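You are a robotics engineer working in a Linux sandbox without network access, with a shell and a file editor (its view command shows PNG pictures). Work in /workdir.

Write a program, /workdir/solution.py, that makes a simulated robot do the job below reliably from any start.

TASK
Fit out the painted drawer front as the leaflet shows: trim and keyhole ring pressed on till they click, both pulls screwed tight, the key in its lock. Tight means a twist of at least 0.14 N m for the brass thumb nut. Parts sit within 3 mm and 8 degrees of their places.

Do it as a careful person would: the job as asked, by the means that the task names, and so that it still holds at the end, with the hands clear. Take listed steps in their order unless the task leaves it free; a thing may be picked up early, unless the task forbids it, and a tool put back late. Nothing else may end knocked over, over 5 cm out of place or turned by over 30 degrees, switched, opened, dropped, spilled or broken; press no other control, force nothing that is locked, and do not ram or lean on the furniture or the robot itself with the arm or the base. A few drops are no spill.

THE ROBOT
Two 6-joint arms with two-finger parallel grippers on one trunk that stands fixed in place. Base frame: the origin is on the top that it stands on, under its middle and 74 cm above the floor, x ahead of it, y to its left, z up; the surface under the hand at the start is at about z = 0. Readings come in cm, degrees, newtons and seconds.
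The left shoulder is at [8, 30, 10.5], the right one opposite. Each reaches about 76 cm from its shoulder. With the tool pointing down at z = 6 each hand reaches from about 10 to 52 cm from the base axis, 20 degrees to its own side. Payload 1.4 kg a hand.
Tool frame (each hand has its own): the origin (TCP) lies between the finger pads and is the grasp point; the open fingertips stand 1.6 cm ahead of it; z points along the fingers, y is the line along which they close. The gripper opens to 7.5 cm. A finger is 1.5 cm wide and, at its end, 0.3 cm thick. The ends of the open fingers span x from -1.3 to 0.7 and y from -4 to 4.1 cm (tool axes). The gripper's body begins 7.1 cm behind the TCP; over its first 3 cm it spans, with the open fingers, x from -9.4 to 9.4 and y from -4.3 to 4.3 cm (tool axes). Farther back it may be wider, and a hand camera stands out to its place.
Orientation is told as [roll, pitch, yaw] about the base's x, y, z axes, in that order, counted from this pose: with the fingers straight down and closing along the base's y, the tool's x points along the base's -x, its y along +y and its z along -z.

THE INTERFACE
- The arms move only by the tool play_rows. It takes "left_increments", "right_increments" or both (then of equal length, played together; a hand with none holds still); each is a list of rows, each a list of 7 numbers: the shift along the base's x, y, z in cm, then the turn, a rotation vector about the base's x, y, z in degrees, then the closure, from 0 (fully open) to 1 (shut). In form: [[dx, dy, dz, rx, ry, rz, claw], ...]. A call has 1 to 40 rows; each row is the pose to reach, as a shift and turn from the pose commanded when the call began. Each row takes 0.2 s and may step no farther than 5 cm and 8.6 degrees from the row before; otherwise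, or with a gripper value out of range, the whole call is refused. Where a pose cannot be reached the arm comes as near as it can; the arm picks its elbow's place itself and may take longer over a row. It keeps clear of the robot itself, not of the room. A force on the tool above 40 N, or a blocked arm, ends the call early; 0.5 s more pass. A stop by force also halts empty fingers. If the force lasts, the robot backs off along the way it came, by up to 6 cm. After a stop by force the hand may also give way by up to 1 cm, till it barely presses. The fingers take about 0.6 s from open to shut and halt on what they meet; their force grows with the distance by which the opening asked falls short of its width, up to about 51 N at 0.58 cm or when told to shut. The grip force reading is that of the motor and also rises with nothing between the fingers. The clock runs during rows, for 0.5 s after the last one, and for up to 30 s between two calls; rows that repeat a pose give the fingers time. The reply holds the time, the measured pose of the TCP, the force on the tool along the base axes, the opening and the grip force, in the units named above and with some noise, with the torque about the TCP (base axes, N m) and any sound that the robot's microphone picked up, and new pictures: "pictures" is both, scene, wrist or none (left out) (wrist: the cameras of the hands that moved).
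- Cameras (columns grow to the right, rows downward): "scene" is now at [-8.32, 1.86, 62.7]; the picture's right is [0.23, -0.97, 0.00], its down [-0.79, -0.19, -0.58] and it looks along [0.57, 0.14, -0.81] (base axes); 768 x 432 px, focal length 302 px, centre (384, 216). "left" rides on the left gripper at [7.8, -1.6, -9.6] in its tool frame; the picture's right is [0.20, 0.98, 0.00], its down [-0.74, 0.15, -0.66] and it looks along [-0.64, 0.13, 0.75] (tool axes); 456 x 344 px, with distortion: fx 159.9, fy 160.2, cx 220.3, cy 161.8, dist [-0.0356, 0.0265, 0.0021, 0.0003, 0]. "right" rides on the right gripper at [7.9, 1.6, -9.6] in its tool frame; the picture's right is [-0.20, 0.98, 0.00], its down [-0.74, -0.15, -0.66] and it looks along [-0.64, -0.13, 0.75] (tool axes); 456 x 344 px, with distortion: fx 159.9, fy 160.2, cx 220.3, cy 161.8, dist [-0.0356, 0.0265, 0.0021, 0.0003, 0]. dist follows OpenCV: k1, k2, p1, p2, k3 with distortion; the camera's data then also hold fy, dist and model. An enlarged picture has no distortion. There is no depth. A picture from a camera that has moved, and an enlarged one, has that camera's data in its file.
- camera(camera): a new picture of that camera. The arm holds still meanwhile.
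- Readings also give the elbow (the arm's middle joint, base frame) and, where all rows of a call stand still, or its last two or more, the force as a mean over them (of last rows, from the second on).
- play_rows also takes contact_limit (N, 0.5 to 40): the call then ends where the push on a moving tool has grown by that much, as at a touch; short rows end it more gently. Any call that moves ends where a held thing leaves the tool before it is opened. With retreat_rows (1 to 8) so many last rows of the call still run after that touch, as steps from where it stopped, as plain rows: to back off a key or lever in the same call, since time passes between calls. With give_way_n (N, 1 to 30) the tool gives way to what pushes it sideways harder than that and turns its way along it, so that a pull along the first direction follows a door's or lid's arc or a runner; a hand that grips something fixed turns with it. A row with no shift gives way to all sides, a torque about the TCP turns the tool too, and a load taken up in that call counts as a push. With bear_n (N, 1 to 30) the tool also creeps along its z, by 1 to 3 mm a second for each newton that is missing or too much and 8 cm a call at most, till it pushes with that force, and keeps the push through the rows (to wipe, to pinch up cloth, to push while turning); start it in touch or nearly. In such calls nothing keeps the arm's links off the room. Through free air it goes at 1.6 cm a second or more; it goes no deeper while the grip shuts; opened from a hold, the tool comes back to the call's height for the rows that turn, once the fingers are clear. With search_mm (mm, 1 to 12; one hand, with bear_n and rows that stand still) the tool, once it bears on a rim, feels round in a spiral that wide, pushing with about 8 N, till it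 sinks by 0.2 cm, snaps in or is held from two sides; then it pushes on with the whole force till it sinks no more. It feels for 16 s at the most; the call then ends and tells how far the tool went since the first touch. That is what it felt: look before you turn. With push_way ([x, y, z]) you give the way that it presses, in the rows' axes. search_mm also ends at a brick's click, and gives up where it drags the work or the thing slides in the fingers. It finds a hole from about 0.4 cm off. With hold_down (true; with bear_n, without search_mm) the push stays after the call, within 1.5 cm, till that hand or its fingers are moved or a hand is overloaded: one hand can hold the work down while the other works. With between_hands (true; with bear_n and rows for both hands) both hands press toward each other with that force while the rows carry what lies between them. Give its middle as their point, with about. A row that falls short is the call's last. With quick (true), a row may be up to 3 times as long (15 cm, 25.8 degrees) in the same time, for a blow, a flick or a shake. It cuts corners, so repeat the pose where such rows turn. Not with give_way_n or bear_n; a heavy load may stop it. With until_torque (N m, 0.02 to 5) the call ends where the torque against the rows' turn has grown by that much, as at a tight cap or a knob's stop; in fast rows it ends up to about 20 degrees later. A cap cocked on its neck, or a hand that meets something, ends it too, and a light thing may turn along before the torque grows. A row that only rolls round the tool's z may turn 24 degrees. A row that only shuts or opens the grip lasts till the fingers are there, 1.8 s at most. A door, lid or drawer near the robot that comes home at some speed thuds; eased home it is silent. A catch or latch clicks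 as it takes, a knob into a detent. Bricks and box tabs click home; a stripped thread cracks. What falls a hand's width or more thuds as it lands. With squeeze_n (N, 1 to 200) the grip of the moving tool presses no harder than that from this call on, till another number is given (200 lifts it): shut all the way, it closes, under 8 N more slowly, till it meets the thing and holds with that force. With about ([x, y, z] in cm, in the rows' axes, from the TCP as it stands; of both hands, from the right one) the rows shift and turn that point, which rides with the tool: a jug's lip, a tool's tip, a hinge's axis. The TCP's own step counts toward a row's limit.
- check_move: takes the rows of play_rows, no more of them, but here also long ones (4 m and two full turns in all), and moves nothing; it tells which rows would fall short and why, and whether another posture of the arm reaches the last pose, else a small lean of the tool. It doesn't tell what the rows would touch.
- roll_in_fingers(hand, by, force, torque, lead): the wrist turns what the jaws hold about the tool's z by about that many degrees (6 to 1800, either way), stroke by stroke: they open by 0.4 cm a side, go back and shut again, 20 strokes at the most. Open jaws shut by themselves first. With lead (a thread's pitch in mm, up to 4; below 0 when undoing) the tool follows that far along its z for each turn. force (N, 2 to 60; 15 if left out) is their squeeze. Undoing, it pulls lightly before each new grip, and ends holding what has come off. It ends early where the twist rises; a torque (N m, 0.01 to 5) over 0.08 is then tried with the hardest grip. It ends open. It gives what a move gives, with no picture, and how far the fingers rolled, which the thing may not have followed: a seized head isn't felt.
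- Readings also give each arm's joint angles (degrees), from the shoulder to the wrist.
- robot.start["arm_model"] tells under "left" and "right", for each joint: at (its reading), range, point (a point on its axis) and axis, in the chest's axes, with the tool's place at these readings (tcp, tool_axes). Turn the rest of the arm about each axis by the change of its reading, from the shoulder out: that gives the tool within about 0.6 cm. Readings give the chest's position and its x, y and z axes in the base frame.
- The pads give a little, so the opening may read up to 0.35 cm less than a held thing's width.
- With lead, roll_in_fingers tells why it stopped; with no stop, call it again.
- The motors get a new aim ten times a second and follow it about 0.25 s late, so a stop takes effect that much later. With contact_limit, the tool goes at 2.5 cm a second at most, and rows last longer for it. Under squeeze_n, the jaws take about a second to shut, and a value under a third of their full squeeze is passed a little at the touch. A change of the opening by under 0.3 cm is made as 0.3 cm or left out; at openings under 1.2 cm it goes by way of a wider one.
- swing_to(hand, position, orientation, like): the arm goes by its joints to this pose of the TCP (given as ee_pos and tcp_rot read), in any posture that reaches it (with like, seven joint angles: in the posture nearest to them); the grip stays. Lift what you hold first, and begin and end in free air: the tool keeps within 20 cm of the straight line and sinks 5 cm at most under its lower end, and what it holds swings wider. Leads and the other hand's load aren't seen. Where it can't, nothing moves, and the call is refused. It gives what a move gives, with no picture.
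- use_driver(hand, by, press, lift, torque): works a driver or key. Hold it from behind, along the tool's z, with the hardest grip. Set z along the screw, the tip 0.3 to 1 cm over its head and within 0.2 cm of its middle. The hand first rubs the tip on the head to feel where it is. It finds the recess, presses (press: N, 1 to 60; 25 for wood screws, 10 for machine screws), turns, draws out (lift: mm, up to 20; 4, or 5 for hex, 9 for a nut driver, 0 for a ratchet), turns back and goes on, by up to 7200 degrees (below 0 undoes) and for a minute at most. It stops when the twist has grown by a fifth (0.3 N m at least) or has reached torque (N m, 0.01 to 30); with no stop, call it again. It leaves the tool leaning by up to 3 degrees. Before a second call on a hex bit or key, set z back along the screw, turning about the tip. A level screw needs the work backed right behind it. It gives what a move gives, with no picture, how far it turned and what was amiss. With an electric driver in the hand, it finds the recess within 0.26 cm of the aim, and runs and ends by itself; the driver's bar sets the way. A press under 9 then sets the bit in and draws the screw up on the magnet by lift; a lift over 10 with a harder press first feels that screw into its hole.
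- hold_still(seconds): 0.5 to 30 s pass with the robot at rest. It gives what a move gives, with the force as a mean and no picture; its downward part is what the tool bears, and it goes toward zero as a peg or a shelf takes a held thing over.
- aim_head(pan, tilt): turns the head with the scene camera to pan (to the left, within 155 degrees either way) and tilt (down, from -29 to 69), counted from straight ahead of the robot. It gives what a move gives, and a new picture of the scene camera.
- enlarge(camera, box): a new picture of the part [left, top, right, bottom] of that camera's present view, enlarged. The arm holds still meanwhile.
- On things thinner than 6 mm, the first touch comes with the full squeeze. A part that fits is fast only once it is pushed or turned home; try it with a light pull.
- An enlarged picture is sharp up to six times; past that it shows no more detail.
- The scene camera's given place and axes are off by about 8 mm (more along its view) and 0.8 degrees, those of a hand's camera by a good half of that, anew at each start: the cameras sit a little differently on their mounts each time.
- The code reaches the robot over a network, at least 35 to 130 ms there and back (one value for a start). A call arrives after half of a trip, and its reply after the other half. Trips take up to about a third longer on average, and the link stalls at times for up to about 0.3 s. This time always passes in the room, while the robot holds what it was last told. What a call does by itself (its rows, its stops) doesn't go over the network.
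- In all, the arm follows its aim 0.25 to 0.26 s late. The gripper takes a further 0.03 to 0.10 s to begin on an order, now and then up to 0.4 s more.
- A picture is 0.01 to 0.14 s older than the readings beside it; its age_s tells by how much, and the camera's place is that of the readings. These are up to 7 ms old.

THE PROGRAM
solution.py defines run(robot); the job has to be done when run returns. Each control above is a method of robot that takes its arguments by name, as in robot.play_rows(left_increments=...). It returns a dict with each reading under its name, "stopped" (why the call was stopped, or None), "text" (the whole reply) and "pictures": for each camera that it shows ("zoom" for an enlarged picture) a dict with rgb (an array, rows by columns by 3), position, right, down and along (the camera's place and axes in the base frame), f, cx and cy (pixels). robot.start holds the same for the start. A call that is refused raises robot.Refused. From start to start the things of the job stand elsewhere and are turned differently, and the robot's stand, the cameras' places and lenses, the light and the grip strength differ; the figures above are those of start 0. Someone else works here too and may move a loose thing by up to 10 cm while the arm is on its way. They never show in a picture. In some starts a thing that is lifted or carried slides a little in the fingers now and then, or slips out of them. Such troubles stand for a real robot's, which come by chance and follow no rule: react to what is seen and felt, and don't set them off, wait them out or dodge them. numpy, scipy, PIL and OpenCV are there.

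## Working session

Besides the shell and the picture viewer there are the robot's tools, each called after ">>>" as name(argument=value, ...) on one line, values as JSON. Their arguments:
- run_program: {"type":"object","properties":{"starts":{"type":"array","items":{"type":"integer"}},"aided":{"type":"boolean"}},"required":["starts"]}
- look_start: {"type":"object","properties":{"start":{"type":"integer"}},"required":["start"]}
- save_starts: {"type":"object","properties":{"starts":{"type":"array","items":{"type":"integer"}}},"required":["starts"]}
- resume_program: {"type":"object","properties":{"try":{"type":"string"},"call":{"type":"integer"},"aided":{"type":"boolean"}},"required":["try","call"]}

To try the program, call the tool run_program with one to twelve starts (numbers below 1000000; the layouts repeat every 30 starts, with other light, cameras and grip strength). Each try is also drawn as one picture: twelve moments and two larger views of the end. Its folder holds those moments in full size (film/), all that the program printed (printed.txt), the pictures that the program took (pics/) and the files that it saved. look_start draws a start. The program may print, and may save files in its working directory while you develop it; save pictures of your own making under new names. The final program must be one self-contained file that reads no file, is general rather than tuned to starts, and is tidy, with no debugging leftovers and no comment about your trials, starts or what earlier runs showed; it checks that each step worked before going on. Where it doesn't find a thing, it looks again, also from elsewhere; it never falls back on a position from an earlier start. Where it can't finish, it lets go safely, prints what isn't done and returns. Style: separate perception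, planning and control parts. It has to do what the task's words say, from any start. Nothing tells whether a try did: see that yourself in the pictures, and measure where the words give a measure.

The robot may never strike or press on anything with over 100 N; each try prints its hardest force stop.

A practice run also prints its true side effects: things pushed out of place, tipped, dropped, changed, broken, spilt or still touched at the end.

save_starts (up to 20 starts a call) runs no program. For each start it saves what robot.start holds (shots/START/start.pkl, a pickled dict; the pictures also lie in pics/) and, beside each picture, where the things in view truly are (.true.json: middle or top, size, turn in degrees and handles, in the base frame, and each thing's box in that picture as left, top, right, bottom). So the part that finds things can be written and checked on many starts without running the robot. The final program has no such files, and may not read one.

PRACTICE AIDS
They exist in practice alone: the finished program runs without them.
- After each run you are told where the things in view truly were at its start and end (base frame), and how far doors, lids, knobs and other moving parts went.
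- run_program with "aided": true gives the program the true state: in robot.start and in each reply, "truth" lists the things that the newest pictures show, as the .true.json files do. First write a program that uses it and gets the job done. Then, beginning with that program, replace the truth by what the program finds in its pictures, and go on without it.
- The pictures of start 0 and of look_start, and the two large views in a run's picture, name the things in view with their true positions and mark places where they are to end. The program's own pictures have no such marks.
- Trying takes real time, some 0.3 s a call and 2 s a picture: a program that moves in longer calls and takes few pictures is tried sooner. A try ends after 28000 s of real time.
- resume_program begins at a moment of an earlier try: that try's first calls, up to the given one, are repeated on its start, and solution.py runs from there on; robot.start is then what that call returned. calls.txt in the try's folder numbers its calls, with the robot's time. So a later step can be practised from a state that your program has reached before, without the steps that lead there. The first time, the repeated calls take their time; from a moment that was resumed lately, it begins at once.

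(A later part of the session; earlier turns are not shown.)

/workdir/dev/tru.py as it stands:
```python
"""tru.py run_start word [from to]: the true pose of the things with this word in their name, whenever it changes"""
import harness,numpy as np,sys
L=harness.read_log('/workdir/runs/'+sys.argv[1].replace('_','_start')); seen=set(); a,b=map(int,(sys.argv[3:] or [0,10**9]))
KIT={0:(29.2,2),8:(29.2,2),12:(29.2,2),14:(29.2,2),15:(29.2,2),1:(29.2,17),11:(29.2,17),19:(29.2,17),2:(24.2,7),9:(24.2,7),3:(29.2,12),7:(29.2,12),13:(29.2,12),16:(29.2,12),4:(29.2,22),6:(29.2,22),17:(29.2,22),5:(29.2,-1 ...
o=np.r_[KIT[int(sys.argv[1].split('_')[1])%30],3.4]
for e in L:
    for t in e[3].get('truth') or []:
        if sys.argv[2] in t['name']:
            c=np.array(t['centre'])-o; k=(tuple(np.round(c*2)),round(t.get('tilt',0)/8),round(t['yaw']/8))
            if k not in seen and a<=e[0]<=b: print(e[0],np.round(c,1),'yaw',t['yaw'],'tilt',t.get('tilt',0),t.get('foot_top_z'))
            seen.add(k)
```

>>> run_program(starts=[94,95,96,97,98,99,100,101,102,103,104], aided=true)

```text
start 94: the program ran to its end; ended at 309 s after 301 calls; force stops 0; side effects: none; picture: runs/036_start94/film.png
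truly, at the start (base frame, cm): brass back plate middle [22.0, 56.5, 2.9], turned -90.0 degrees; brass bail pull middle [28.1, 55.5, 2.2], turned -90.0 degrees; brass back plate middle [22.0, -12.5, 2.9], turned -90.0 degrees; brass bail pull middle [28.1, -11.5, 2.2], turned -90.0 degrees; drawer key middle [49.5, -16.5, 4.3], turned -90.0 degrees; long moulding middle [43.8, 22.0, 2.1], turned -90.0 degrees; short moulding middle [40.0, 51.0, 2.1], turned -90.0 degrees; left carved leaf middle [37.3, 60.5, 2.0], turned -90.0 degrees; corner rosette middle [48.5, 47.0, 2.1], turned -90.0 degrees; corner rosette middle [49.3, 53.5, 2.1], turned -90.0 degrees; brass thumb nut middle [44.5, 55.5, 2.6], turned 90.0 degrees; brass thumb nut middle [46.8, 67.0, 0.9], turned -121.0 degrees; long moulding middle [48.6, 22.0, 2.1], turned -90.0 degrees; short moulding middle [40.0, -7.0, 2.1], turned -90.0 degrees; right carved leaf middle [36.0, -15.3, 2.0], turned 103.0 degrees; corner rosette middle [49.5, -2.6, 2.1], turned -157.0 degrees
truly, at the end (base frame, cm): brass back plate middle [22.0, 56.5, 2.9], turned -90.0 degrees; brass bail pull middle [28.1, 55.5, 2.2], turned -90.0 degrees; brass back plate middle [22.0, -12.5, 2.9], turned -90.0 degrees; brass bail pull middle [28.1, -11.5, 2.2], turned -90.0 degrees; drawer key middle [49.5, -16.5, 4.3], turned -90.0 degrees; long moulding middle [22.0, 22.0, 4.1], turned -90.0 degrees; short moulding middle [29.2, 44.1, 4.1], turned -90.0 degrees; left carved leaf middle [37.3, 60.5, 2.0], turned -90.0 degrees; corner rosette middle [48.5, 47.0, 2.1], turned -90.0 degrees; corner rosette middle [49.3, 53.5, 2.1], turned -90.0 degrees; brass thumb nut middle [44.5, 55.5, 2.6], turned 90.0 degrees; brass thumb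 nut middle [46.8, 67.0, 0.9], turned -121.0 degrees; long moulding middle [36.2, 22.0, 4.1], turned -90.0 degrees; short moulding middle [29.1, -0.1, 4.1], turned -90.0 degrees; right carved leaf middle [36.0, -15.3, 2.0], turned 103.0 degrees; corner rosette middle [49.5, -2.6, 2.1], turned -157.0 degrees
left: 
setbacks 4 t 309 calls 301 cpu 37 rss 212

start 95: the program ran to its end; ended at 331 s after 339 calls; force stops 0; side effects: none; picture: runs/036_start95/film.png
truly, at the start (base frame, cm): brass back plate middle [22.0, 16.5, 2.9], turned -90.0 degrees; brass bail pull middle [28.1, 15.5, 2.2], turned -90.0 degrees; brass back plate middle [22.0, -52.5, 2.9], turned -90.0 degrees; brass bail pull middle [28.1, -51.5, 2.2], turned -90.0 degrees; drawer key middle [49.5, -56.5, 4.3], turned -90.0 degrees; long moulding middle [43.8, -18.0, 2.1], turned -90.0 degrees; short moulding middle [40.0, 11.0, 2.1], turned -90.0 degrees; left carved leaf middle [37.3, 20.5, 2.0], turned -90.0 degrees; corner rosette middle [48.5, 7.0, 2.1], turned -90.0 degrees; corner rosette middle [49.3, 13.5, 2.1], turned -90.0 degrees; brass thumb nut middle [54.1, 26.6, 1.1], turned -164.0 degrees; brass thumb nut middle [29.8, 25.4, 1.2], turned 51.0 degrees; long moulding middle [48.6, -18.0, 2.1], turned -90.0 degrees; short moulding middle [15.4, -54.7, 1.4], turned 146.0 degrees; right carved leaf middle [37.8, -58.4, 2.0], turned 29.0 degrees; corner rosette middle [48.5, -43.0, 2.1], turned -90.0 degrees
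truly, at the end (base frame, cm): brass back plate middle [22.0, 16.5, 2.9], turned -90.0 degrees; brass bail pull middle [28.1, 15.5, 2.2], turned -90.0 degrees; brass back plate middle [22.0, -52.5, 2.9], turned -90.0 degrees; brass bail pull middle [28.1, -51.5, 2.2], turned -90.0 degrees; drawer key middle [49.5, -56.5, 4.3], turned -90.0 degrees; long moulding middle [22.1, -18.0, 4.1], turned -90.0 degrees; short moulding middle [29.1, 4.1, 4.1], turned 91.0 degrees; left carved leaf middle [37.3, 20.5, 2.0], turned -90.0 degrees; corner rosette middle [48.5, 7.0, 2.1], turned -90.0 degrees; corner rosette middle [49.3, 13.5, 2.1], turned -90.0 degrees; brass thumb nut middle [54.1, 26.6, 1.1], turned -164.0 degrees; brass thumb nut middle [29.8, 25.4, 1.2], turned 51.0 degrees; long moulding middle [36.3, -18.0, 4.1], turned -90.0 degrees; short moulding middle [29.2, -40.1, 4.1], turned -90.0 degrees; right carved leaf middle [37.8, -58.4, 2.0], turned 29.0 degrees; corner rosette middle [48.5, -43.0, 2.1], turned -90.0 degrees
left: 
setbacks 4 t 331 calls 339 cpu 39 rss 209

start 96: the program ran to its end; ended at 949 s after 845 calls; force stops 0; side effects: none; picture: runs/036_start96/film.png
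truly, at the start (base frame, cm): brass back plate middle [22.0, 56.5, 2.9], turned -90.0 degrees; brass bail pull middle [28.1, 55.5, 2.2], turned -90.0 degrees; brass back plate middle [22.0, -12.5, 2.9], turned -90.0 degrees; brass bail pull middle [28.1, -11.5, 2.2], turned -90.0 degrees; drawer key middle [49.5, -16.5, 4.3], turned -90.0 degrees; long moulding middle [43.8, 22.0, 2.1], turned -90.0 degrees; short moulding middle [40.0, 51.0, 2.1], turned -90.0 degrees; left carved leaf middle [37.3, 60.5, 2.0], turned -90.0 degrees; corner rosette middle [48.5, 47.0, 2.1], turned -90.0 degrees; corner rosette middle [49.3, 53.5, 2.1], turned -90.0 degrees; brass thumb nut middle [49.1, 65.2, 1.2], turned 153.0 degrees; brass thumb nut middle [41.1, 46.7, 2.6], turned 164.0 degrees; long moulding middle [48.6, 22.0, 2.1], turned -90.0 degrees; short moulding middle [40.0, -7.0, 2.1], turned -90.0 degrees; right carved leaf middle [37.3, -16.5, 2.0], turned -90.0 degrees; corner rosette middle [43.8, -2.4, 2.1], turned -42.0 degrees
truly, at the end (base frame, cm): brass back plate middle [30.9, 35.4, 4.1], turned -90.0 degrees; brass bail pull middle [28.7, 35.4, 4.2], turned -90.0 degrees; brass back plate middle [30.9, 8.4, 4.1], turned -90.0 degrees; brass bail pull middle [28.7, 8.4, 4.2], turned -90.0 degrees; drawer key middle [29.8, 21.9, 5.1], turned 89.0 degrees; long moulding middle [43.8, 22.0, 2.1], turned -90.0 degrees; short moulding middle [40.0, 51.0, 2.1], turned -90.0 degrees; left carved leaf middle [29.8, 26.4, 4.1], turned -90.0 degrees; corner rosette middle [48.5, 47.0, 2.1], turned -90.0 degrees; corner rosette middle [49.3, 53.5, 2.1], turned -90.0 degrees; brass thumb nut middle [49.1, 65.2, 1.2], turned 153.0 degrees; brass thumb nut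 middle [41.1, 46.7, 2.6], turned 164.0 degrees; long moulding middle [48.6, 22.0, 2.1], turned -90.0 degrees; short moulding middle [40.0, -7.0, 2.1], turned -90.0 degrees; right carved leaf middle [29.8, 17.5, 4.1], turned -90.0 degrees; corner rosette middle [43.8, -2.4, 2.1], turned -42.0 degrees
left: 
setbacks 12 t 949 calls 845 cpu 191 rss 268

start 97: the program ran to its end; ended at 586 s after 545 calls; force stops 0; side effects: none; picture: runs/036_start97/film.png
truly, at the start (base frame, cm): brass back plate middle [22.0, 46.5, 2.9], turned -90.0 degrees; brass bail pull middle [28.1, 45.5, 2.2], turned -90.0 degrees; brass back plate middle [22.0, -22.5, 2.9], turned -90.0 degrees; brass bail pull middle [28.1, -21.5, 2.2], turned -90.0 degrees; drawer key middle [49.5, -26.5, 4.3], turned -90.0 degrees; long moulding middle [43.8, 12.0, 2.1], turned -90.0 degrees; short moulding middle [40.0, 41.0, 2.1], turned -90.0 degrees; left carved leaf middle [36.9, 52.0, 2.0], turned 52.0 degrees; corner rosette middle [45.1, 36.2, 2.1], turned 95.0 degrees; corner rosette middle [50.2, 44.7, 2.1], turned -69.0 degrees; brass thumb nut middle [53.9, 38.8, 1.1], turned -93.0 degrees; brass thumb nut middle [44.5, 51.0, 2.6], turned 90.0 degrees; long moulding middle [48.6, 12.0, 2.1], turned -90.0 degrees; short moulding middle [40.0, -17.0, 2.1], turned -90.0 degrees; right carved leaf middle [37.3, -26.5, 2.0], turned -90.0 degrees; corner rosette middle [48.5, -13.0, 2.1], turned -90.0 degrees
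truly, at the end (base frame, cm): brass back plate middle [30.8, 25.3, 4.1], turned -89.0 degrees; brass bail pull middle [28.7, 25.3, 4.2], turned -90.0 degrees; brass back plate middle [30.9, -1.6, 4.1], turned -90.0 degrees; brass bail pull middle [28.8, -1.7, 4.2], turned -90.0 degrees; drawer key middle [29.6, 11.9, 5.1], turned -90.0 degrees; long moulding middle [43.8, 12.0, 2.1], turned -90.0 degrees; short moulding middle [40.0, 41.0, 2.1], turned -90.0 degrees; left carved leaf middle [29.8, 16.4, 4.1], turned -90.0 degrees; corner rosette middle [45.1, 36.2, 2.1], turned 95.0 degrees; corner rosette middle [50.2, 44.7, 2.1], turned -69.0 degrees; brass thumb nut middle [53.9, 38.8, 1.1], turned -93.0 degrees; brass thumb nut middle [44.5, 51.0, 2.6], turned 90.0 degrees; long moulding middle [48.6, 12.0, 2.1], turned -90.0 degrees; short moulding middle [40.0, -17.0, 2.1], turned -90.0 degrees; right carved leaf middle [29.8, 7.5, 4.1], turned -90.0 degrees; corner rosette middle [48.5, -13.0, 2.1], turned -90.0 degrees
left: 
setbacks 6 t 586 calls 545 cpu 68 rss 250

start 98: the program ran to its end; ended at 1128 s after 1083 calls; force stops 0; side effects: none; picture: runs/036_start98/film.png
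truly, at the start (base frame, cm): brass back plate middle [22.0, 36.5, 2.9], turned -90.0 degrees; brass bail pull middle [28.1, 35.5, 2.2], turned -90.0 degrees; brass back plate middle [22.0, -32.5, 2.9], turned -90.0 degrees; brass bail pull middle [28.1, -31.5, 2.2], turned -90.0 degrees; drawer key middle [49.5, -36.5, 4.3], turned -90.0 degrees; long moulding middle [43.8, 2.0, 2.1], turned -90.0 degrees; short moulding middle [40.0, 31.0, 2.1], turned -90.0 degrees; left carved leaf middle [37.3, 40.5, 2.0], turned -90.0 degrees; corner rosette middle [48.5, 27.0, 2.1], turned -90.0 degrees; corner rosette middle [49.3, 33.5, 2.1], turned -90.0 degrees; brass thumb nut middle [50.2, 45.3, 1.2], turned 27.0 degrees; long moulding middle [48.6, 2.0, 2.1], turned -90.0 degrees; short moulding middle [40.0, -27.0, 2.1], turned -90.0 degrees; right carved leaf middle [37.3, -36.5, 2.0], turned -90.0 degrees; corner rosette middle [48.5, -23.0, 2.1], turned -90.0 degrees; corner rosette middle [49.3, -29.5, 2.1], turned -90.0 degrees
truly, at the end (base frame, cm): brass back plate middle [30.7, 15.4, 4.1], turned -90.0 degrees; brass bail pull middle [28.7, 15.5, 4.2], turned -90.0 degrees; brass back plate middle [30.8, -11.5, 4.1], turned -90.0 degrees; brass bail pull middle [28.6, -11.6, 4.2], turned -90.0 degrees; drawer key middle [45.9, -26.1, 4.3], turned -89.0 degrees; long moulding middle [43.8, 2.0, 2.1], turned -90.0 degrees; short moulding middle [40.0, 31.0, 2.1], turned -90.0 degrees; left carved leaf middle [37.3, 40.5, 2.0], turned -90.0 degrees; corner rosette middle [48.5, 27.0, 2.1], turned -90.0 degrees; corner rosette middle [49.3, 33.5, 2.1], turned -90.0 degrees; brass thumb nut middle [30.8, -8.3, 5.7], turned 137.0 degrees; long moulding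 middle [48.6, 2.0, 2.1], turned -90.0 degrees; short moulding middle [40.0, -27.0, 2.1], turned -90.0 degrees; right carved leaf middle [37.3, -36.5, 2.0], turned -90.0 degrees; corner rosette middle [48.5, -23.0, 2.1], turned -90.0 degrees; corner rosette middle [49.3, -29.5, 2.1], turned -90.0 degrees
left: K
setbacks 14 t 1128 calls 1083 cpu 214 rss 252

start 99: the program ran to its end; ended at 1059 s after 972 calls; force stops 0; side effects: none; picture: runs/036_start99/film.png
truly, at the start (base frame, cm): brass back plate middle [17.0, 41.5, 2.9], turned -90.0 degrees; brass bail pull middle [23.1, 40.5, 2.2], turned -90.0 degrees; brass back plate middle [17.0, -27.5, 2.9], turned -90.0 degrees; brass bail pull middle [23.1, -26.5, 2.2], turned -90.0 degrees; drawer key middle [44.5, -31.5, 4.3], turned -90.0 degrees; long moulding middle [38.8, 7.0, 2.1], turned -90.0 degrees; short moulding middle [35.0, 36.0, 2.1], turned -90.0 degrees; left carved leaf middle [32.3, 45.5, 2.0], turned -90.0 degrees; corner rosette middle [43.5, 32.0, 2.1], turned -90.0 degrees; corner rosette middle [39.0, 41.1, 2.1], turned 91.0 degrees; brass thumb nut middle [44.3, 50.2, 1.2], turned -65.0 degrees; brass thumb nut middle [39.5, 46.0, 2.6], turned 90.0 degrees; long moulding middle [43.6, 7.0, 2.1], turned -90.0 degrees; short moulding middle [35.0, -22.0, 2.1], turned -90.0 degrees; right carved leaf middle [30.7, -31.9, 2.0], turned 169.0 degrees; corner rosette middle [43.5, -18.0, 2.1], turned -90.0 degrees
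truly, at the end (base frame, cm): brass back plate middle [25.7, 20.4, 4.1], turned -90.0 degrees; brass bail pull middle [23.6, 20.4, 4.2], turned -90.0 degrees; brass back plate middle [25.7, -6.6, 4.1], turned -91.0 degrees; brass bail pull middle [23.7, -6.6, 4.2], turned -90.0 degrees; drawer key middle [39.6, -7.0, 2.8], turned 88.0 degrees; long moulding middle [38.8, 7.0, 2.1], turned -90.0 degrees; short moulding middle [35.0, 36.0, 2.1], turned -90.0 degrees; left carved leaf middle [32.3, 45.5, 2.0], turned -90.0 degrees; corner rosette middle [43.5, 32.0, 2.1], turned -90.0 degrees; corner rosette middle [39.0, 41.1, 2.1], turned 91.0 degrees; brass thumb nut middle [44.3, 50.2, 1.2], turned -65.0 degrees; brass thumb nut middle [25.7, 23.7, 5.7], turned 174.0 degrees; long moulding middle [43.6, 7.0, 2.1], turned -90.0 degrees; short moulding middle [35.0, -22.0, 2.1], turned -90.0 degrees; right carved leaf middle [30.7, -31.9, 2.0], turned 169.0 degrees; corner rosette middle [43.5, -18.0, 2.1], turned -90.0 degrees
left: K
setbacks 23 t 1058 calls 972 cpu 295 rss 271

start 100: the program ran to its end; ended at 714 s after 646 calls; force stops 0; side effects: none; picture: runs/036_start100/film.png
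truly, at the start (base frame, cm): brass back plate middle [17.0, 46.5, 2.9], turned -90.0 degrees; brass bail pull middle [23.1, 45.5, 2.2], turned -90.0 degrees; brass back plate middle [17.0, -22.5, 2.9], turned -90.0 degrees; brass bail pull middle [23.1, -21.5, 2.2], turned -90.0 degrees; drawer key middle [44.5, -26.5, 4.3], turned -90.0 degrees; long moulding middle [38.8, 12.0, 2.1], turned -90.0 degrees; short moulding middle [35.0, 41.0, 2.1], turned -90.0 degrees; left carved leaf middle [32.3, 50.5, 2.0], turned -90.0 degrees; corner rosette middle [43.5, 37.0, 2.1], turned -90.0 degrees; corner rosette middle [45.4, 45.0, 2.1], turned 175.0 degrees; brass thumb nut middle [46.5, 55.4, 1.1], turned 169.0 degrees; brass thumb nut middle [39.1, 46.8, 2.6], turned 57.0 degrees; long moulding middle [43.6, 12.0, 2.1], turned -90.0 degrees; short moulding middle [32.9, -16.3, 2.1], turned 103.0 degrees; right carved leaf middle [32.3, -26.5, 2.0], turned -90.0 degrees; corner rosette middle [43.5, -13.0, 2.1], turned -90.0 degrees
truly, at the end (base frame, cm): brass back plate middle [17.0, 46.5, 2.9], turned -90.0 degrees; brass bail pull middle [23.1, 45.5, 2.2], turned -90.0 degrees; brass back plate middle [17.0, -22.5, 2.9], turned -90.0 degrees; brass bail pull middle [23.1, -21.5, 2.2], turned -90.0 degrees; drawer key middle [24.8, 12.0, 5.1], turned 90.0 degrees; long moulding middle [38.8, 12.0, 2.1], turned -90.0 degrees; short moulding middle [35.0, 41.0, 2.1], turned -90.0 degrees; left carved leaf middle [24.8, 16.5, 4.1], turned -90.0 degrees; corner rosette middle [43.5, 37.0, 2.1], turned -90.0 degrees; corner rosette middle [45.4, 45.0, 2.1], turned 175.0 degrees; brass thumb nut middle [46.5, 55.4, 1.1], turned 169.0 degrees; brass thumb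 nut middle [39.1, 46.8, 2.6], turned 57.0 degrees; long moulding middle [43.6, 12.0, 2.1], turned -90.0 degrees; short moulding middle [32.9, -16.3, 2.1], turned 104.0 degrees; right carved leaf middle [24.8, 7.6, 4.1], turned -90.0 degrees; corner rosette middle [43.5, -13.0, 2.1], turned -90.0 degrees
left: 
setbacks 8 t 714 calls 646 cpu 142 rss 252

start 101: the program ran to its end; ended at 1424 s after 1256 calls; force stops 0; side effects: none; picture: runs/036_start101/film.png
truly, at the start (base frame, cm): brass back plate middle [22.0, 51.5, 2.9], turned -90.0 degrees; brass bail pull middle [28.1, 50.5, 2.2], turned -90.0 degrees; brass back plate middle [22.0, -17.5, 2.9], turned -90.0 degrees; brass bail pull middle [28.1, -16.5, 2.2], turned -90.0 degrees; drawer key middle [49.5, -21.5, 4.3], turned -90.0 degrees; long moulding middle [43.8, 17.0, 2.1], turned -90.0 degrees; short moulding middle [40.0, 46.0, 2.1], turned -90.0 degrees; left carved leaf middle [37.3, 55.5, 2.0], turned -90.0 degrees; corner rosette middle [56.1, 42.8, 0.7], turned 139.0 degrees; corner rosette middle [49.3, 48.5, 2.1], turned -90.0 degrees; brass thumb nut middle [56.8, 60.1, 0.9], turned -91.0 degrees; brass thumb nut middle [44.3, 60.3, 1.2], turned -10.0 degrees; long moulding middle [48.6, 17.0, 2.1], turned -90.0 degrees; short moulding middle [38.9, -11.8, 2.1], turned 67.0 degrees; right carved leaf middle [36.8, -22.9, 2.0], turned 153.0 degrees; corner rosette middle [48.0, -6.6, 2.1], turned 125.0 degrees
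truly, at the end (base frame, cm): brass back plate middle [30.7, 30.4, 4.1], turned -90.0 degrees; brass bail pull middle [28.6, 30.4, 4.2], turned -90.0 degrees; brass back plate middle [30.8, 3.6, 4.1], turned -90.0 degrees; brass bail pull middle [28.7, 3.6, 4.2], turned -90.0 degrees; drawer key middle [29.7, 17.1, 5.1], turned -18.0 degrees; long moulding middle [43.8, 17.0, 2.1], turned -90.0 degrees; short moulding middle [40.0, 46.0, 2.1], turned -90.0 degrees; left carved leaf middle [37.3, 55.5, 2.0], turned -90.0 degrees; corner rosette middle [56.1, 42.8, 0.7], turned 139.0 degrees; corner rosette middle [49.3, 48.5, 2.1], turned -90.0 degrees; brass thumb nut middle [30.8, 0.3, 5.7], turned 65.0 degrees; brass thumb nut middle [30.7, 27.3, 5.7], turned 156.0 degrees; long moulding middle [48.6, 17.0, 2.1], turned -90.0 degrees; short moulding middle [38.9, -11.8, 2.1], turned 67.0 degrees; right carved leaf middle [36.8, -22.9, 2.0], turned 153.0 degrees; corner rosette middle [48.0, -6.6, 2.1], turned 125.0 degrees
left: K
setbacks 25 t 1424 calls 1256 cpu 311 rss 254

start 102: the program ran to its end; ended at 1129 s after 1126 calls; force stops 0; side effects: none; picture: runs/036_start102/film.png
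truly, at the start (base frame, cm): brass back plate middle [22.0, 36.5, 2.9], turned -90.0 degrees; brass bail pull middle [28.1, 35.5, 2.2], turned -90.0 degrees; brass back plate middle [22.0, -32.5, 2.9], turned -90.0 degrees; brass bail pull middle [28.1, -31.5, 2.2], turned -90.0 degrees; drawer key middle [49.5, -36.5, 4.3], turned -90.0 degrees; long moulding middle [43.8, 2.0, 2.1], turned -90.0 degrees; short moulding middle [40.0, 31.0, 2.1], turned -90.0 degrees; left carved leaf middle [37.3, 40.5, 2.0], turned -90.0 degrees; corner rosette middle [48.5, 27.0, 2.1], turned -90.0 degrees; corner rosette middle [49.3, 33.5, 2.1], turned -90.0 degrees; brass thumb nut middle [31.0, 49.4, 1.0], turned -166.0 degrees; brass thumb nut middle [44.5, 41.0, 2.6], turned 90.0 degrees; long moulding middle [48.6, 2.0, 2.1], turned -90.0 degrees; short moulding middle [17.0, -27.4, 0.7], turned 177.0 degrees; right carved leaf middle [37.3, -36.5, 2.0], turned -90.0 degrees; corner rosette middle [44.1, -25.7, 2.1], turned 102.0 degrees
truly, at the end (base frame, cm): brass back plate middle [22.0, 36.5, 2.9], turned -90.0 degrees; brass bail pull middle [28.1, 35.5, 2.2], turned -90.0 degrees; brass back plate middle [22.0, -32.5, 2.9], turned -90.0 degrees; brass bail pull middle [28.1, -31.5, 2.2], turned -90.0 degrees; drawer key middle [29.7, 1.9, 5.1], turned -90.0 degrees; long moulding middle [43.8, 2.0, 2.1], turned -90.0 degrees; short moulding middle [40.0, 31.0, 2.1], turned -90.0 degrees; left carved leaf middle [39.6, 23.0, 3.4], turned -92.0 degrees; corner rosette middle [48.5, 27.0, 2.1], turned -90.0 degrees; corner rosette middle [49.3, 33.5, 2.1], turned -90.0 degrees; brass thumb nut middle [31.0, 49.4, 1.0], turned -166.0 degrees; brass thumb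 nut middle [44.5, 41.0, 2.6], turned 90.0 degrees; long moulding middle [48.6, 2.0, 2.1], turned -90.0 degrees; short moulding middle [17.0, -27.4, 0.7], turned 177.0 degrees; right carved leaf middle [29.7, -2.4, 4.1], turned -90.0 degrees; corner rosette middle [44.1, -25.7, 2.1], turned 102.0 degrees
left: lK
setbacks 17 t 1128 calls 1126 cpu 304 rss 255

start 103: the program ran to its end; ended at 1462 s after 1098 calls; force stops 0; side effects: none; picture: runs/036_start103/film.png
truly, at the start (base frame, cm): brass back plate middle [22.0, 46.5, 2.9], turned -90.0 degrees; brass bail pull middle [28.1, 45.5, 2.2], turned -90.0 degrees; brass back plate middle [22.0, -22.5, 2.9], turned -90.0 degrees; brass bail pull middle [28.1, -21.5, 2.2], turned -90.0 degrees; drawer key middle [49.5, -26.5, 4.3], turned -90.0 degrees; long moulding middle [43.8, 12.0, 2.1], turned -90.0 degrees; short moulding middle [40.0, 41.0, 2.1], turned -90.0 degrees; left carved leaf middle [37.3, 50.5, 2.0], turned -90.0 degrees; corner rosette middle [48.5, 37.0, 2.1], turned -90.0 degrees; corner rosette middle [49.3, 43.5, 2.1], turned -90.0 degrees; brass thumb nut middle [44.5, 45.5, 2.6], turned 90.0 degrees; brass thumb nut middle [30.2, 57.0, 0.9], turned 16.0 degrees; long moulding middle [48.6, 12.0, 2.1], turned -90.0 degrees; short moulding middle [40.0, -17.0, 2.1], turned -90.0 degrees; right carved leaf middle [37.3, -26.5, 2.0], turned -90.0 degrees; corner rosette middle [50.3, -14.4, 2.1], turned -39.0 degrees
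truly, at the end (base frame, cm): brass back plate middle [30.7, 25.4, 4.1], turned -90.0 degrees; brass bail pull middle [28.1, 25.1, 4.2], turned -80.0 degrees; brass back plate middle [30.7, -1.5, 4.1], turned -90.0 degrees; brass bail pull middle [28.6, -1.6, 4.2], turned -90.0 degrees; drawer key middle [49.5, -26.5, 4.3], turned -90.0 degrees; long moulding middle [43.8, 12.0, 2.1], turned -90.0 degrees; short moulding middle [40.0, 41.0, 2.1], turned -90.0 degrees; left carved leaf middle [37.3, 50.5, 2.0], turned -90.0 degrees; corner rosette middle [48.5, 37.0, 2.1], turned -90.0 degrees; corner rosette middle [49.3, 43.5, 2.1], turned -90.0 degrees; brass thumb nut middle [30.7, 28.6, 5.7], turned 172.0 degrees; brass thumb nut middle [30.7, 22.2, 5.7], turned -92.0 degrees; long moulding middle [48.6, 12.0, 2.1], turned -90.0 degrees; short moulding middle [40.0, -17.0, 2.1], turned -90.0 degrees; right carved leaf middle [37.3, -26.5, 2.0], turned -90.0 degrees; corner rosette middle [50.3, -14.4, 2.1], turned -39.0 degrees
left: K
setbacks 7 t 1461 calls 1098 cpu 273 rss 261

start 104: the program ran to its end; ended at 1046 s after 958 calls; force stops 0; side effects: none; picture: runs/036_start104/film.png
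truly, at the start (base frame, cm): brass back plate middle [22.0, 36.5, 2.9], turned -90.0 degrees; brass bail pull middle [28.1, 35.5, 2.2], turned -90.0 degrees; brass back plate middle [22.0, -32.5, 2.9], turned -90.0 degrees; brass bail pull middle [28.1, -31.5, 2.2], turned -90.0 degrees; drawer key middle [49.5, -36.5, 4.3], turned -90.0 degrees; long moulding middle [43.8, 2.0, 2.1], turned -90.0 degrees; short moulding middle [46.7, 33.8, 2.1], turned 67.0 degrees; left carved leaf middle [37.3, 40.5, 2.0], turned -90.0 degrees; corner rosette middle [48.5, 27.0, 2.1], turned -90.0 degrees; corner rosette middle [28.8, 43.7, 2.1], turned -113.0 degrees; brass thumb nut middle [47.8, 46.7, 1.1], turned 1.0 degrees; long moulding middle [48.6, 2.0, 2.1], turned -90.0 degrees; short moulding middle [37.8, -30.0, 2.1], turned -114.0 degrees; right carved leaf middle [37.3, -36.5, 2.0], turned -90.0 degrees; corner rosette middle [45.8, -22.1, 2.1], turned 159.0 degrees; corner rosette middle [52.6, -30.0, 1.5], turned 164.0 degrees
truly, at the end (base frame, cm): brass back plate middle [22.0, 36.5, 2.9], turned -90.0 degrees; brass bail pull middle [28.1, 35.5, 2.2], turned -90.0 degrees; brass back plate middle [22.0, -32.5, 2.9], turned -90.0 degrees; brass bail pull middle [28.1, -31.5, 2.2], turned -90.0 degrees; drawer key middle [29.7, 2.0, 5.1], turned -90.0 degrees; long moulding middle [44.1, 2.0, 2.1], turned -89.0 degrees; short moulding middle [29.3, 24.2, 4.1], turned 90.0 degrees; left carved leaf middle [37.3, 40.5, 2.0], turned -90.0 degrees; corner rosette middle [36.4, 24.1, 4.1], turned -90.0 degrees; corner rosette middle [22.2, 24.2, 4.1], turned -90.0 degrees; brass thumb nut middle [47.8, 46.7, 1.1], turned 1.0 degrees; long moulding middle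 [48.6, 2.0, 2.1], turned -90.0 degrees; short moulding middle [29.2, -20.0, 4.1], turned -90.0 degrees; right carved leaf middle [37.3, -36.5, 2.0], turned -90.0 degrees; corner rosette middle [36.3, -20.1, 4.1], turned -135.0 degrees; corner rosette middle [22.1, -20.0, 4.1], turned 180.0 degrees
left: 
setbacks 21 t 1046 calls 958 cpu 307 rss 316
```

```bash
cd /workdir; cat dev/ft.sh; for s in 98 99 101 102 103; do echo "=== $s"; grep -n "=====\|DROP\|SETBACK\|UNFINISHED\|TIP\|DRAGGED\|CUT" runs/036_start$s/trace.txt | cut -d: -f2- | cut -c1-120 | awk '{k=$4" "$5" "$6" "$7" "$8" "$9" "$10; if(k==p){n++}else{if(n)print "     (+"n" more)"; n=0; print}; p=k} END{if(n)print "     (+"n" more)"}'; done
```

```text
#!/bin/bash
# ft.sh run_start from to [width]: short trace of a span of calls
awk -v a=$2 -v b=$3 '{if($1 ~ /^[0-9]+$/) n=$1; if(n>=a && n<=b) print}' /workdir/runs/${1/_/_start}/trace.txt | grep -E "=====|DROP|SETBACK|UNFINISHED|DRAGGED|TAKE OVER|PRESS AGAIN|HEARD [a-z]|plan |measure|set_gap 0.00|press |^       [a-z ]+ \[|${5:-XXX}" | awk '{if($1 ~ /^[0-9]+$/){$2="";$3=""};print}' | sed -E 's/\[ +/[/g; s/ +\]/]/g; s/([^0-9])0\.([0-9])/\1.\2/g; s/([0-9]\.[0-9])[0-9]([] ])/\1\2/g; s/loc\[[^]]*\]//; s/ d \[.*//; s/ F\[.*gap/ gap/; s/ s\[.*//; s/ (left|right) hand\).*//; s/ [0-9.]*s$//; s/  +/ /g; s/(short|long) moulding/\1/g; s/thumb //g; s/keyhole //g; s/stopped in row.*/slip/' | cut -c1-${4:-150}
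=== 98
  34     36    79 ===== keyhole ring cpu 15 rss 206
  40     42    89 SETBACK the keyhole ring has moved
  60     56   114 DROP l keyhole ring [15.5  33.1  -0.41]
  62     59   118 SETBACK the held thing left the tool
 106     96   221 ===== back plate cpu 20 rss 206
 145    127   290 ===== back plate cpu 22 rss 206
 183    166   359 ===== bail cpu 25 rss 206
 196    179   377 DROP t bail [ 2.51 28.3   4.88]
 198    182   380 SETBACK the held thing left the tool
 242    218   455 ===== bail cpu 29 rss 206
 288    261   532 ===== thumb nut cpu 33 rss 206
 307    302   593 DROP t thumb nut [ 4.06 14.08  4.92]
 309    304   598 SETBACK the held thing left the tool
 465    510  1233 ===== thumb nut cpu 68 rss 237
 479    532  1266 SETBACK stopped in row 3 (left hand): the held thing left the tool; the commanded pose is now the meas
 600    684  1879 ===== key cpu 84 rss 237
 610    696  1905 DROP l key [ 20.48 -38.64   0.46]
 612    698  1916 SETBACK the held thing left the tool
 642    723  1970 SETBACK the key isn't where it was seen
 699    776  2065 SETBACK the key can't be taken where it lies
 741    824  2138 SETBACK the key isn't where it was seen
     (+5 more)
1083   1128  2601 UNFINISHED no key is to be found
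=== 99
  44     40   103 ===== keyhole ring cpu 17 rss 221
  60     59   141 DROP a keyhole ring [0.55 0.14 1.61]
  62     62   145 SETBACK the held thing left the tool
  95     85   202 ===== back plate cpu 21 rss 223
 129    114   265 ===== back plate cpu 22 rss 223
 197    179   395 ===== bail cpu 28 rss 223
 217    197   424 DROP a bail [ 1.57 13.38  2.58]
 219    200   428 SETBACK the held thing left the tool
 236    212   447 ===== bail cpu 30 rss 223
 280    253   538 ===== thumb nut cpu 34 rss 223
 298    273   577 DROP a thumb nut [ 1.6  16.74  2.33]
 300    276   586 SETBACK the held thing left the tool
 415    418  1111 ===== key cpu 41 rss 223
 428    438  1147 DROP t key [ 12.54 -14.21   3.97]
 430    441  1157 SETBACK the held thing left the tool
 449    452  1194 SETBACK the key can't be taken where it lies
     (+2 more)
 511    537  1371 SETBACK the key isn't where it was seen
 530    549  1411 SETBACK the key can't be taken where it lies
 545    570  1446 SETBACK the key isn't where it was seen
     (+1 more)
 579    599  1517 SETBACK the key can't be taken where it lies
     (+1 more)
 613    642  1605 SETBACK the key isn't where it was seen
     (+3 more)
 736    785  1892 SETBACK the key can't be taken where it lies
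     (+2 more)
 864    928  2146 SETBACK the key isn't where it was seen
 925    991  2252 SETBACK the key can't be taken where it lies
 971   1050  2341 SETBACK the key isn't where it was seen
 971   1050  2341 UNFINISHED a key couldn't be fitted
=== 101
  34     33    83 ===== back plate cpu 15 rss 207
  43     41    99 DROP l back plate [-7.29 34.37  0.58]
  45     44   102 SETBACK the held thing left the tool
  87     75   173 ===== back plate cpu 18 rss 207
 132    122   260 ===== bail cpu 21 rss 207
 141    130   273 DROP l bail [ 0.91 33.54  0.31]
 143    133   276 SETBACK the held thing left the tool
 187    167   355 ===== bail cpu 25 rss 207
 241    216   458 ===== thumb nut cpu 29 rss 207
 277    257   535 DROP a thumb nut [ 1.7  10.36  2.74]
 279    260   543 SETBACK the held thing left the tool
 300    282   592 SETBACK stopped in row 11 (left hand): the held thing left the tool; the commanded pose is now the mea
 324    311   650 DROP a thumb nut [ 1.5  10.29  2.22]
 326    314   658 SETBACK the held thing left the tool
 441    462  1222 ===== thumb nut cpu 49 rss 207
 629    721  2042 ===== key cpu 93 rss 207
 645    741  2080 DROP a key [ 0.49 -0.17  1.03]
 647    743  2091 SETBACK the held thing left the tool
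 649    746  2103 SETBACK stopped in row 4 (right hand): the held thing left the tool; the commanded pose is now the mea
 670    768  2145 SETBACK the key isn't where it was seen
     (+4 more)
 775    903  2358 SETBACK the fingers have missed the key
 797    926  2397 SETBACK the key isn't where it was seen
     (+9 more)
1247   1405  3014 SETBACK the key can't be taken where it lies
     (+1 more)
1255   1413  3026 UNFINISHED a key couldn't be fitted
=== 102
   9      6    50 ===== left leaf cpu 11 rss 206
  32     36    97 DROP t left leaf [ 8.55 20.46  4.62]
  34     39   100 SETBACK the held thing left the tool
 343    326   538 UNFINISHED no left leaf is to be found
 343    326   538 ===== right leaf cpu 64 rss 239
 356    336   562 DROP t right leaf [  9.18 -35.72   4.6 ]
 358    339   565 SETBACK the held thing left the tool
 419    387   700 ===== keyhole ring cpu 71 rss 239
 482    440   855 ===== key cpu 75 rss 239
 498    460   899 DROP a key [0.2  0.05 1.66]
 500    463   904 SETBACK the held thing left the tool
 533    502   984 DROP a key [ 0.43 -0.13  1.66]
 535    505   989 SETBACK the held thing left the tool
 558    532  1048 SETBACK the key isn't where it was seen
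     (+3 more)
 671    670  1329 SETBACK the key can't be taken where it lies
 702    713  1408 SETBACK the key isn't where it was seen
     (+1 more)
 780    814  1588 SETBACK the key can't be taken where it lies
 838    866  1689 SETBACK the key isn't where it was seen
     (+2 more)
1058   1060  2077 SETBACK the key can't be taken where it lies
1110   1113  2170 SETBACK the key isn't where it was seen
1126   1128  2195 UNFINISHED no key is to be found
=== 103
  22     29    66 ===== keyhole ring cpu 13 rss 217
 154    152   456 ===== back plate cpu 20 rss 217
 191    185   529 ===== back plate cpu 22 rss 217
 245    240   632 ===== bail cpu 26 rss 217
 283    274   708 ===== bail cpu 29 rss 217
 319    314   790 ===== thumb nut cpu 32 rss 217
 338    342   837 DROP t thumb nut [3.04 3.95 4.71]
 340    345   841 SETBACK the held thing left the tool
 363    373   890 DROP t thumb nut [-3.16 -2.3   3.83]
 365    376   896 SETBACK the held thing left the tool
 395    417   969 DROP t thumb nut [-2.03 -1.09  4.78]
 397    420   973 SETBACK the held thing left the tool
 413    438  1006 SETBACK the thumb nut isn't where it was seen
 449    509  1122 SETBACK the fingers have missed the thumb nut
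 483    562  1230 SETBACK the thumb nut isn't where it was seen
 582    716  1519 DROP a thumb nut [ 1.52 10.55  3.12]
 584    719  1524 SETBACK the held thing left the tool
 804   1049  2402 ===== thumb nut cpu 255 rss 261
 891   1174  2864 ===== thumb nut cpu 260 rss 261
1007   1330  3300 ===== thumb nut cpu 266 rss 261
1098   1461  3617 ===== key cpu 273 rss 261
1098   1461  3617 UNFINISHED the trial ends here
```

```bash
cd /workdir/dev; python3 tru.py 036_103 bail; python3 tru.py 036_103 nut 330 900 | head -40; ./ft.sh 036_103 384 490 170
```

```text
0 [-1.1 33.5 -1.2] yaw -90.0 tilt 0 [1.4, 3.0]
0 [ -1.1 -33.5  -1.2] yaw -90.0 tilt 0 [1.4, 3.0]
254 [-1.1 33.5  1.7] yaw -90.0 tilt 0 [4.3, 5.9]
257 [-0.6 14.   4.3] yaw -90.0 tilt 1 [6.9, 8.6]
260 [-0.7 13.4  2.5] yaw -90.0 tilt 0 [5.1, 6.7]
275 [-0.6 13.5  1.5] yaw -90.0 tilt 1 [4.1, 5.8]
276 [-0.6 13.4  0.8] yaw -90.0 tilt 0 [3.4, 5.0]
293 [ -1.3 -33.6   1.8] yaw -90.0 tilt 1 [4.3, 6.0]
296 [ -0.8 -14.    4.2] yaw -90.0 tilt 1 [6.7, 8.4]
299 [ -0.5 -13.4   2.5] yaw -90.0 tilt 0 [5.1, 6.7]
305 [ -0.6 -13.5   1.4] yaw -90.0 tilt 0 [4.0, 5.6]
306 [ -0.5 -13.5   0.8] yaw -90.0 tilt 0 [3.4, 5.0]
613 [-1.  13.2  1.2] yaw -80.0 tilt 11 [2.8, 6.4]
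742 [-1.  13.2  0.8] yaw -80.0 tilt 0 [3.4, 5.0]
335 [ 1.2 45.2  0.8] yaw 16.0 tilt 119 [2.4, 6.0]
338 [4.1 3.7 4.5] yaw -103.0 tilt 101 [6.3, 9.5]
339 [3.7 3.9 1.1] yaw -110.0 tilt 84 [3.0, 6.1]
359 [3.7 3.9 1.1] yaw -108.0 tilt 86 [3.0, 6.0]
360 [3.7 3.9 4.1] yaw -108.0 tilt 86 [6.0, 9.0]
363 [-2.3 -3.   4. ] yaw -135.0 tilt 85 [5.9, 8.9]
364 [-1.1 -1.8  1.1] yaw 44.0 tilt 90 [3.1, 5.8]
391 [-1.2 -1.9  1.1] yaw 42.0 tilt 90 [3.1, 6.0]
392 [-1.2 -2.   3.7] yaw 43.0 tilt 90 [5.6, 8.5]
395 [-1.2 -2.   4.8] yaw 43.0 tilt 90 [6.8, 9.7]
449 [-1.4 -1.9  1.1] yaw 49.0 tilt 86 [3.0, 6.0]
450 [-1.5 -2.1  1.1] yaw 39.0 tilt 90 [3.2, 5.8]
508 [-1.4 -2.1  3.7] yaw 39.0 tilt 90 [5.7, 8.4]
511 [-14.9 -16.8   1.3] yaw -140.0 tilt 87 [3.2, 6.1]
514 [-14.9 -17.   -1.3] yaw -137.0 tilt 86 [0.7, 3.6]
516 [-15. -17.  -2.] yaw -137.0 tilt 86 [-0.1, 2.8]
517 [-15.3 -16.5  -2.4] yaw 152.0 tilt 120 [-0.8, 2.7]
536 [-15.4 -16.4   0.4] yaw 154.0 tilt 119 [2.0, 5.6]
539 [-16.4 -10.7   1.6] yaw -151.0 tilt 90 [3.7, 6.3]
542 [-16.2 -10.2  -1.4] yaw -150.0 tilt 90 [0.7, 3.3]
543 [-16.1 -10.2  -1.8] yaw -149.0 tilt 90 [0.3, 2.9]
544 [-15.9 -10.2  -2.3] yaw -150.0 tilt 90 [-0.2, 2.4]
545 [-15.5 -10.   -2.3] yaw 29.0 tilt 90 [-0.2, 2.4]
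558 [-15.4  -9.7   0.6] yaw 28.0 tilt 90 [2.6, 5.4]
561 [5.9 3.6 5.3] yaw 77.0 tilt 31 [7.0, 10.5]
564 [5.9 4.1 2.1] yaw 77.0 tilt 31 [3.8, 7.2]
565 [6.  4.1 1.6] yaw 77.0 tilt 31 [3.3, 6.7]
566 [6.7 5.  1.2] yaw 69.0 tilt 0 [3.4, 5.8]
576 [6.8 4.9 4.1] yaw 69.0 tilt 0 [6.3, 8.7]
579 [ 1.6 10.2  5.4] yaw 147.0 tilt 1 [7.6, 10.0]
582 [ 1.4 10.5  4.3] yaw 148.0 tilt 0 [6.5, 8.9]
583 [-1.  12.5  0.9] yaw -41.0 tilt 123 [2.4, 6.3]
613 [-1.2 12.   1.2] yaw -33.0 tilt 126 [2.6, 6.5]
614 [-1.3 12.   4.1] yaw -33.0 tilt 126 [5.5, 9.4]
617 [-15.7  -9.1   1.2] yaw -66.0 tilt 147 [2.9, 6.3]
620 [-15.9  -9.2  -1.6] yaw -67.0 tilt 148 [0.1, 3.5]
621 [-15.9  -9.4  -2.3] yaw -67.0 tilt 148 [-0.5, 2.8]
622 [-13.3 -11.2  -2.4] yaw 99.0 tilt 120 [-0.8, 2.8]
623 [-12.8 -10.5  -2.4] yaw 78.0 tilt 120 [-0.7, 2.6]
646 [-12.8 -10.6   0.5] yaw 78.0 tilt 120 [2.2, 5.6]
384 plan nut [-1.9 -.93 1.1] y-158 t91 q.59 right cost 20.4 take [-1.4 -1.7 2.1] y137 l20 -> STOP [-6.6 -9. .56] y180 t30 [-7.0 -9. 1.8] y180 l45
387 measure m.84 -> nut [-1.9 -1.0 1.0] y-137 t90 q.62
391 set_gap .00 [-1.4 -1.8 2.2] y137 l19 gap2.0 g49.9
395 DROP t nut [-2.0 -1.0 4.7]
397 SETBACK the held thing left the tool
 nut [-.97 -1.7 -.13] y152 t2 q.37 
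406 plan nut [-.97 -1.7 -.09] y152 t2 q.37 left cost 7.7 take [-1.0 -1.7 1.9] y47 l2 -> seat [1.6 10.3 1.1] y-15 t0 [1.5 10.3 3.1] y-15 l0
409 measure m.87 -> nut [-1.0 -1.7 -.04] y150 t4 q.31
 nut [-1.0 -1.7 -.04] y150 t4 q.31 
 nut [-1.7 -2.5 1.1] y22 t87 q.46 
413 SETBACK the nut isn't where it was seen
 short [11.0 -29.3 -2.2] y-90 t1 q.96 
 nut [15.4 -33.7 -2.1] y160 t0 q.89 
 nut [14.5 -38.3 -2.1] y155 t0 q.87 
 nut [-2.2 -1.3 1.1] y-177 t90 q.46 
422 plan nut [-2.2 -1.3 1.1] y-177 t90 q.46 right cost 25.9 take [-1.4 -2.4 2.3] y-30 l33 -> STOP [-6.3 -9.5 .56] y60 t30 [-6.5 -9.9 2.2] y60 l30
425 measure m.89 -> nut [-1.9 -1.4 .98] y125 t119 q.38
 nut [-1.9 -1.2 1.1] y109 t103 q.40 
 rosette [19.1 24.8 -2.0] y-136 t1 q.89 
 nut [-1.7 -1.2 1.2] y113 t118 q.53 
430 plan nut [-1.7 -1.2 1.5] y113 t118 q.53 right cost 26.1 take [-1.5 -1.7 2.2] y-54 l8 -> STOP [-16. -11.2 -2.1] y90 t90 [-16. -11.1 -1.2] y90 l22
433 measure m.86 -> nut [-2.0 -1.1 1.3] y99 t96 q.64
433 plan nut [-2.0 -1.1 1.3] y74 t96 q.63 right cost 22.0 take [-1.2 -2.3 2.4] y-43 l36 -> STOP [-6.3 -9.5 .56] y60 t30 [-6.5 -9.9 2.2] y60 l30
436 measure m.91 -> nut [-1.7 -1.2 1.3] y103 t117 q.37
 nut [-1.6 -1.8 -.13] y112 t0 q.46 
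441 plan nut [-1.6 -1.8 -.12] y112 t0 q.46 left cost 7.2 take [-1.6 -1.8 1.5] y-113 l0 -> seat [1.6 10.3 1.1] y-15 t0 [1.5 10.3 2.7] y-15 l0
445 measure m.85 -> nut [-1.1 -1.8 -.03] y-112 t9 q.35
449 set_gap .00 [-1.5 -1.7 1.4] y-114 l0 gap2.5 g49.9
449 SETBACK the fingers have missed the nut
 long [19.4 -.04 -1.9] y-180 t0 q.97 
 left leaf [8.1 38.5 -2.] y0 t0 q.93 
 nut [15.4 33.6 -2.1] y-138 t0 q.93 
 rosette [22.1 -33.0 -2.0] y163 t1 q.85 
 rosette [21.0 -26.4 -2.] y-174 t0 q.81 
 right leaf [8.1 -38.6 -2.0] y0 t0 q.74 
 nut [-2.4 -1.5 1.5] y156 t110 q.70 
464 plan nut [-2.4 -1.5 1.5] y156 t110 q.70 right cost 26.1 take [-1.9 -2.1 2.3] y-38 l16 -> STOP [-14.3 -18.0 -2.1] y120 t90 [-14.5 -17.7 -1.1] y120 l8
467 measure m.88 -> nut [-2.1 -1.8 1.5] y151 t130 q.30
467 plan nut [-2.3 -1.2 1.2] y130 t96 q.58 right cost 23.5 take [-1.8 -2.1 2.1] y-44 l32 -> STOP [-6.3 -9.5 .56] y60 t30 [-6.5 -9.8 1.8] y60 l38
470 measure m.87 -> nut [-2.3 -1.2 1.1] y138 t99 q.43
 nut [-1.9 -2.4 1.5] y-122 t119 q.55 
476 plan nut [-1.9 -2.4 1.5] y-122 t119 q.55 left cost 24.3 take [-1.3 -1.6 2.2] y54 l29 -> STOP [-16. -8.7 -2.1] y-90 t90 [-16. -9.2 -1.1] y-90 l0
479 measure m.85 -> nut [-1.9 -2.5 1.5] y-128 t114 q.31
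483 SETBACK the nut isn't where it was seen
```

```bash
cd /workdir/dev; for s in 98 99 101 102; do echo "== $s"; python3 tru.py 036_$s key | grep -v "^0 " | tail -12; done
```

```text
== 98
610 [ 20.5 -38.5   3.4] yaw -90.0 tilt 1 [3.8, 9.7]
611 [ 20.2 -38.5   2.9] yaw -90.0 tilt 5 [3.4, 9.2]
612 [ 20.5 -38.5   2.9] yaw -90.0 tilt 1 [3.4, 9.2]
613 [ 20.6 -38.6   5.6] yaw -90.0 tilt 1 [6.1, 11.9]
614 [ 16.2 -27.9   3.1] yaw -90.0 tilt 1 [3.6, 9.4]
617 [ 16.6 -28.    1.9] yaw -90.0 tilt 0 [2.4, 8.2]
618 [ 16.4 -28.1   1.2] yaw -90.0 tilt 0 [1.7, 7.5]
621 [ 16.6 -28.1   1.4] yaw -89.0 tilt 0 [1.9, 7.8]
== 99
425 [ 20.2 -38.5   4.1] yaw -90.0 tilt 0 [4.5, 10.4]
428 [ 12.7 -14.2   7. ] yaw 13.0 tilt 3 [7.4, 13.4]
429 [ 15.4 -14.   -0.6] yaw 88.0 tilt 113 [1.3, 4.2]
== 101
638 [ 20.2 -38.5   1. ] yaw -90.0 tilt 0 [1.4, 7.3]
639 [ 20.3 -38.5   4.6] yaw -90.0 tilt 0 [5.1, 10.9]
642 [ 0.1 -0.4  5.6] yaw -89.0 tilt 0 [6.1, 11.9]
645 [0.2 0.  3.7] yaw -89.0 tilt 0 [4.2, 10.1]
646 [0.3 0.1 1.7] yaw -91.0 tilt 4 [2.1, 8.1]
647 [0.3 0.2 2. ] yaw -90.0 tilt 4 [2.4, 8.4]
648 [0.3 0.1 3.3] yaw -90.0 tilt 4 [3.7, 9.7]
649 [0.5 0.1 1.7] yaw -18.0 tilt 6 [2.1, 8.1]
== 102
492 [ 20.3 -38.5   4.8] yaw -90.0 tilt 0 [5.3, 11.1]
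495 [0.5 0.  5.8] yaw 90.0 tilt 1 [6.3, 12.2]
498 [0.2 0.2 4.5] yaw 91.0 tilt 1 [5.0, 10.9]
499 [-0.5 -2.5  1.5] yaw 166.0 tilt 90 [4.7, 5.2]
527 [-0.5 -2.5  4.3] yaw 165.0 tilt 89 [7.4, 8.0]
530 [ 0.7 -0.1  5.6] yaw -90.0 tilt 0 [6.1, 11.9]
533 [0.5 0.  4.5] yaw -90.0 tilt 0 [5.0, 10.8]
534 [ 0.5 -0.1  1.7] yaw -90.0 tilt 4 [2.1, 8.1]
```

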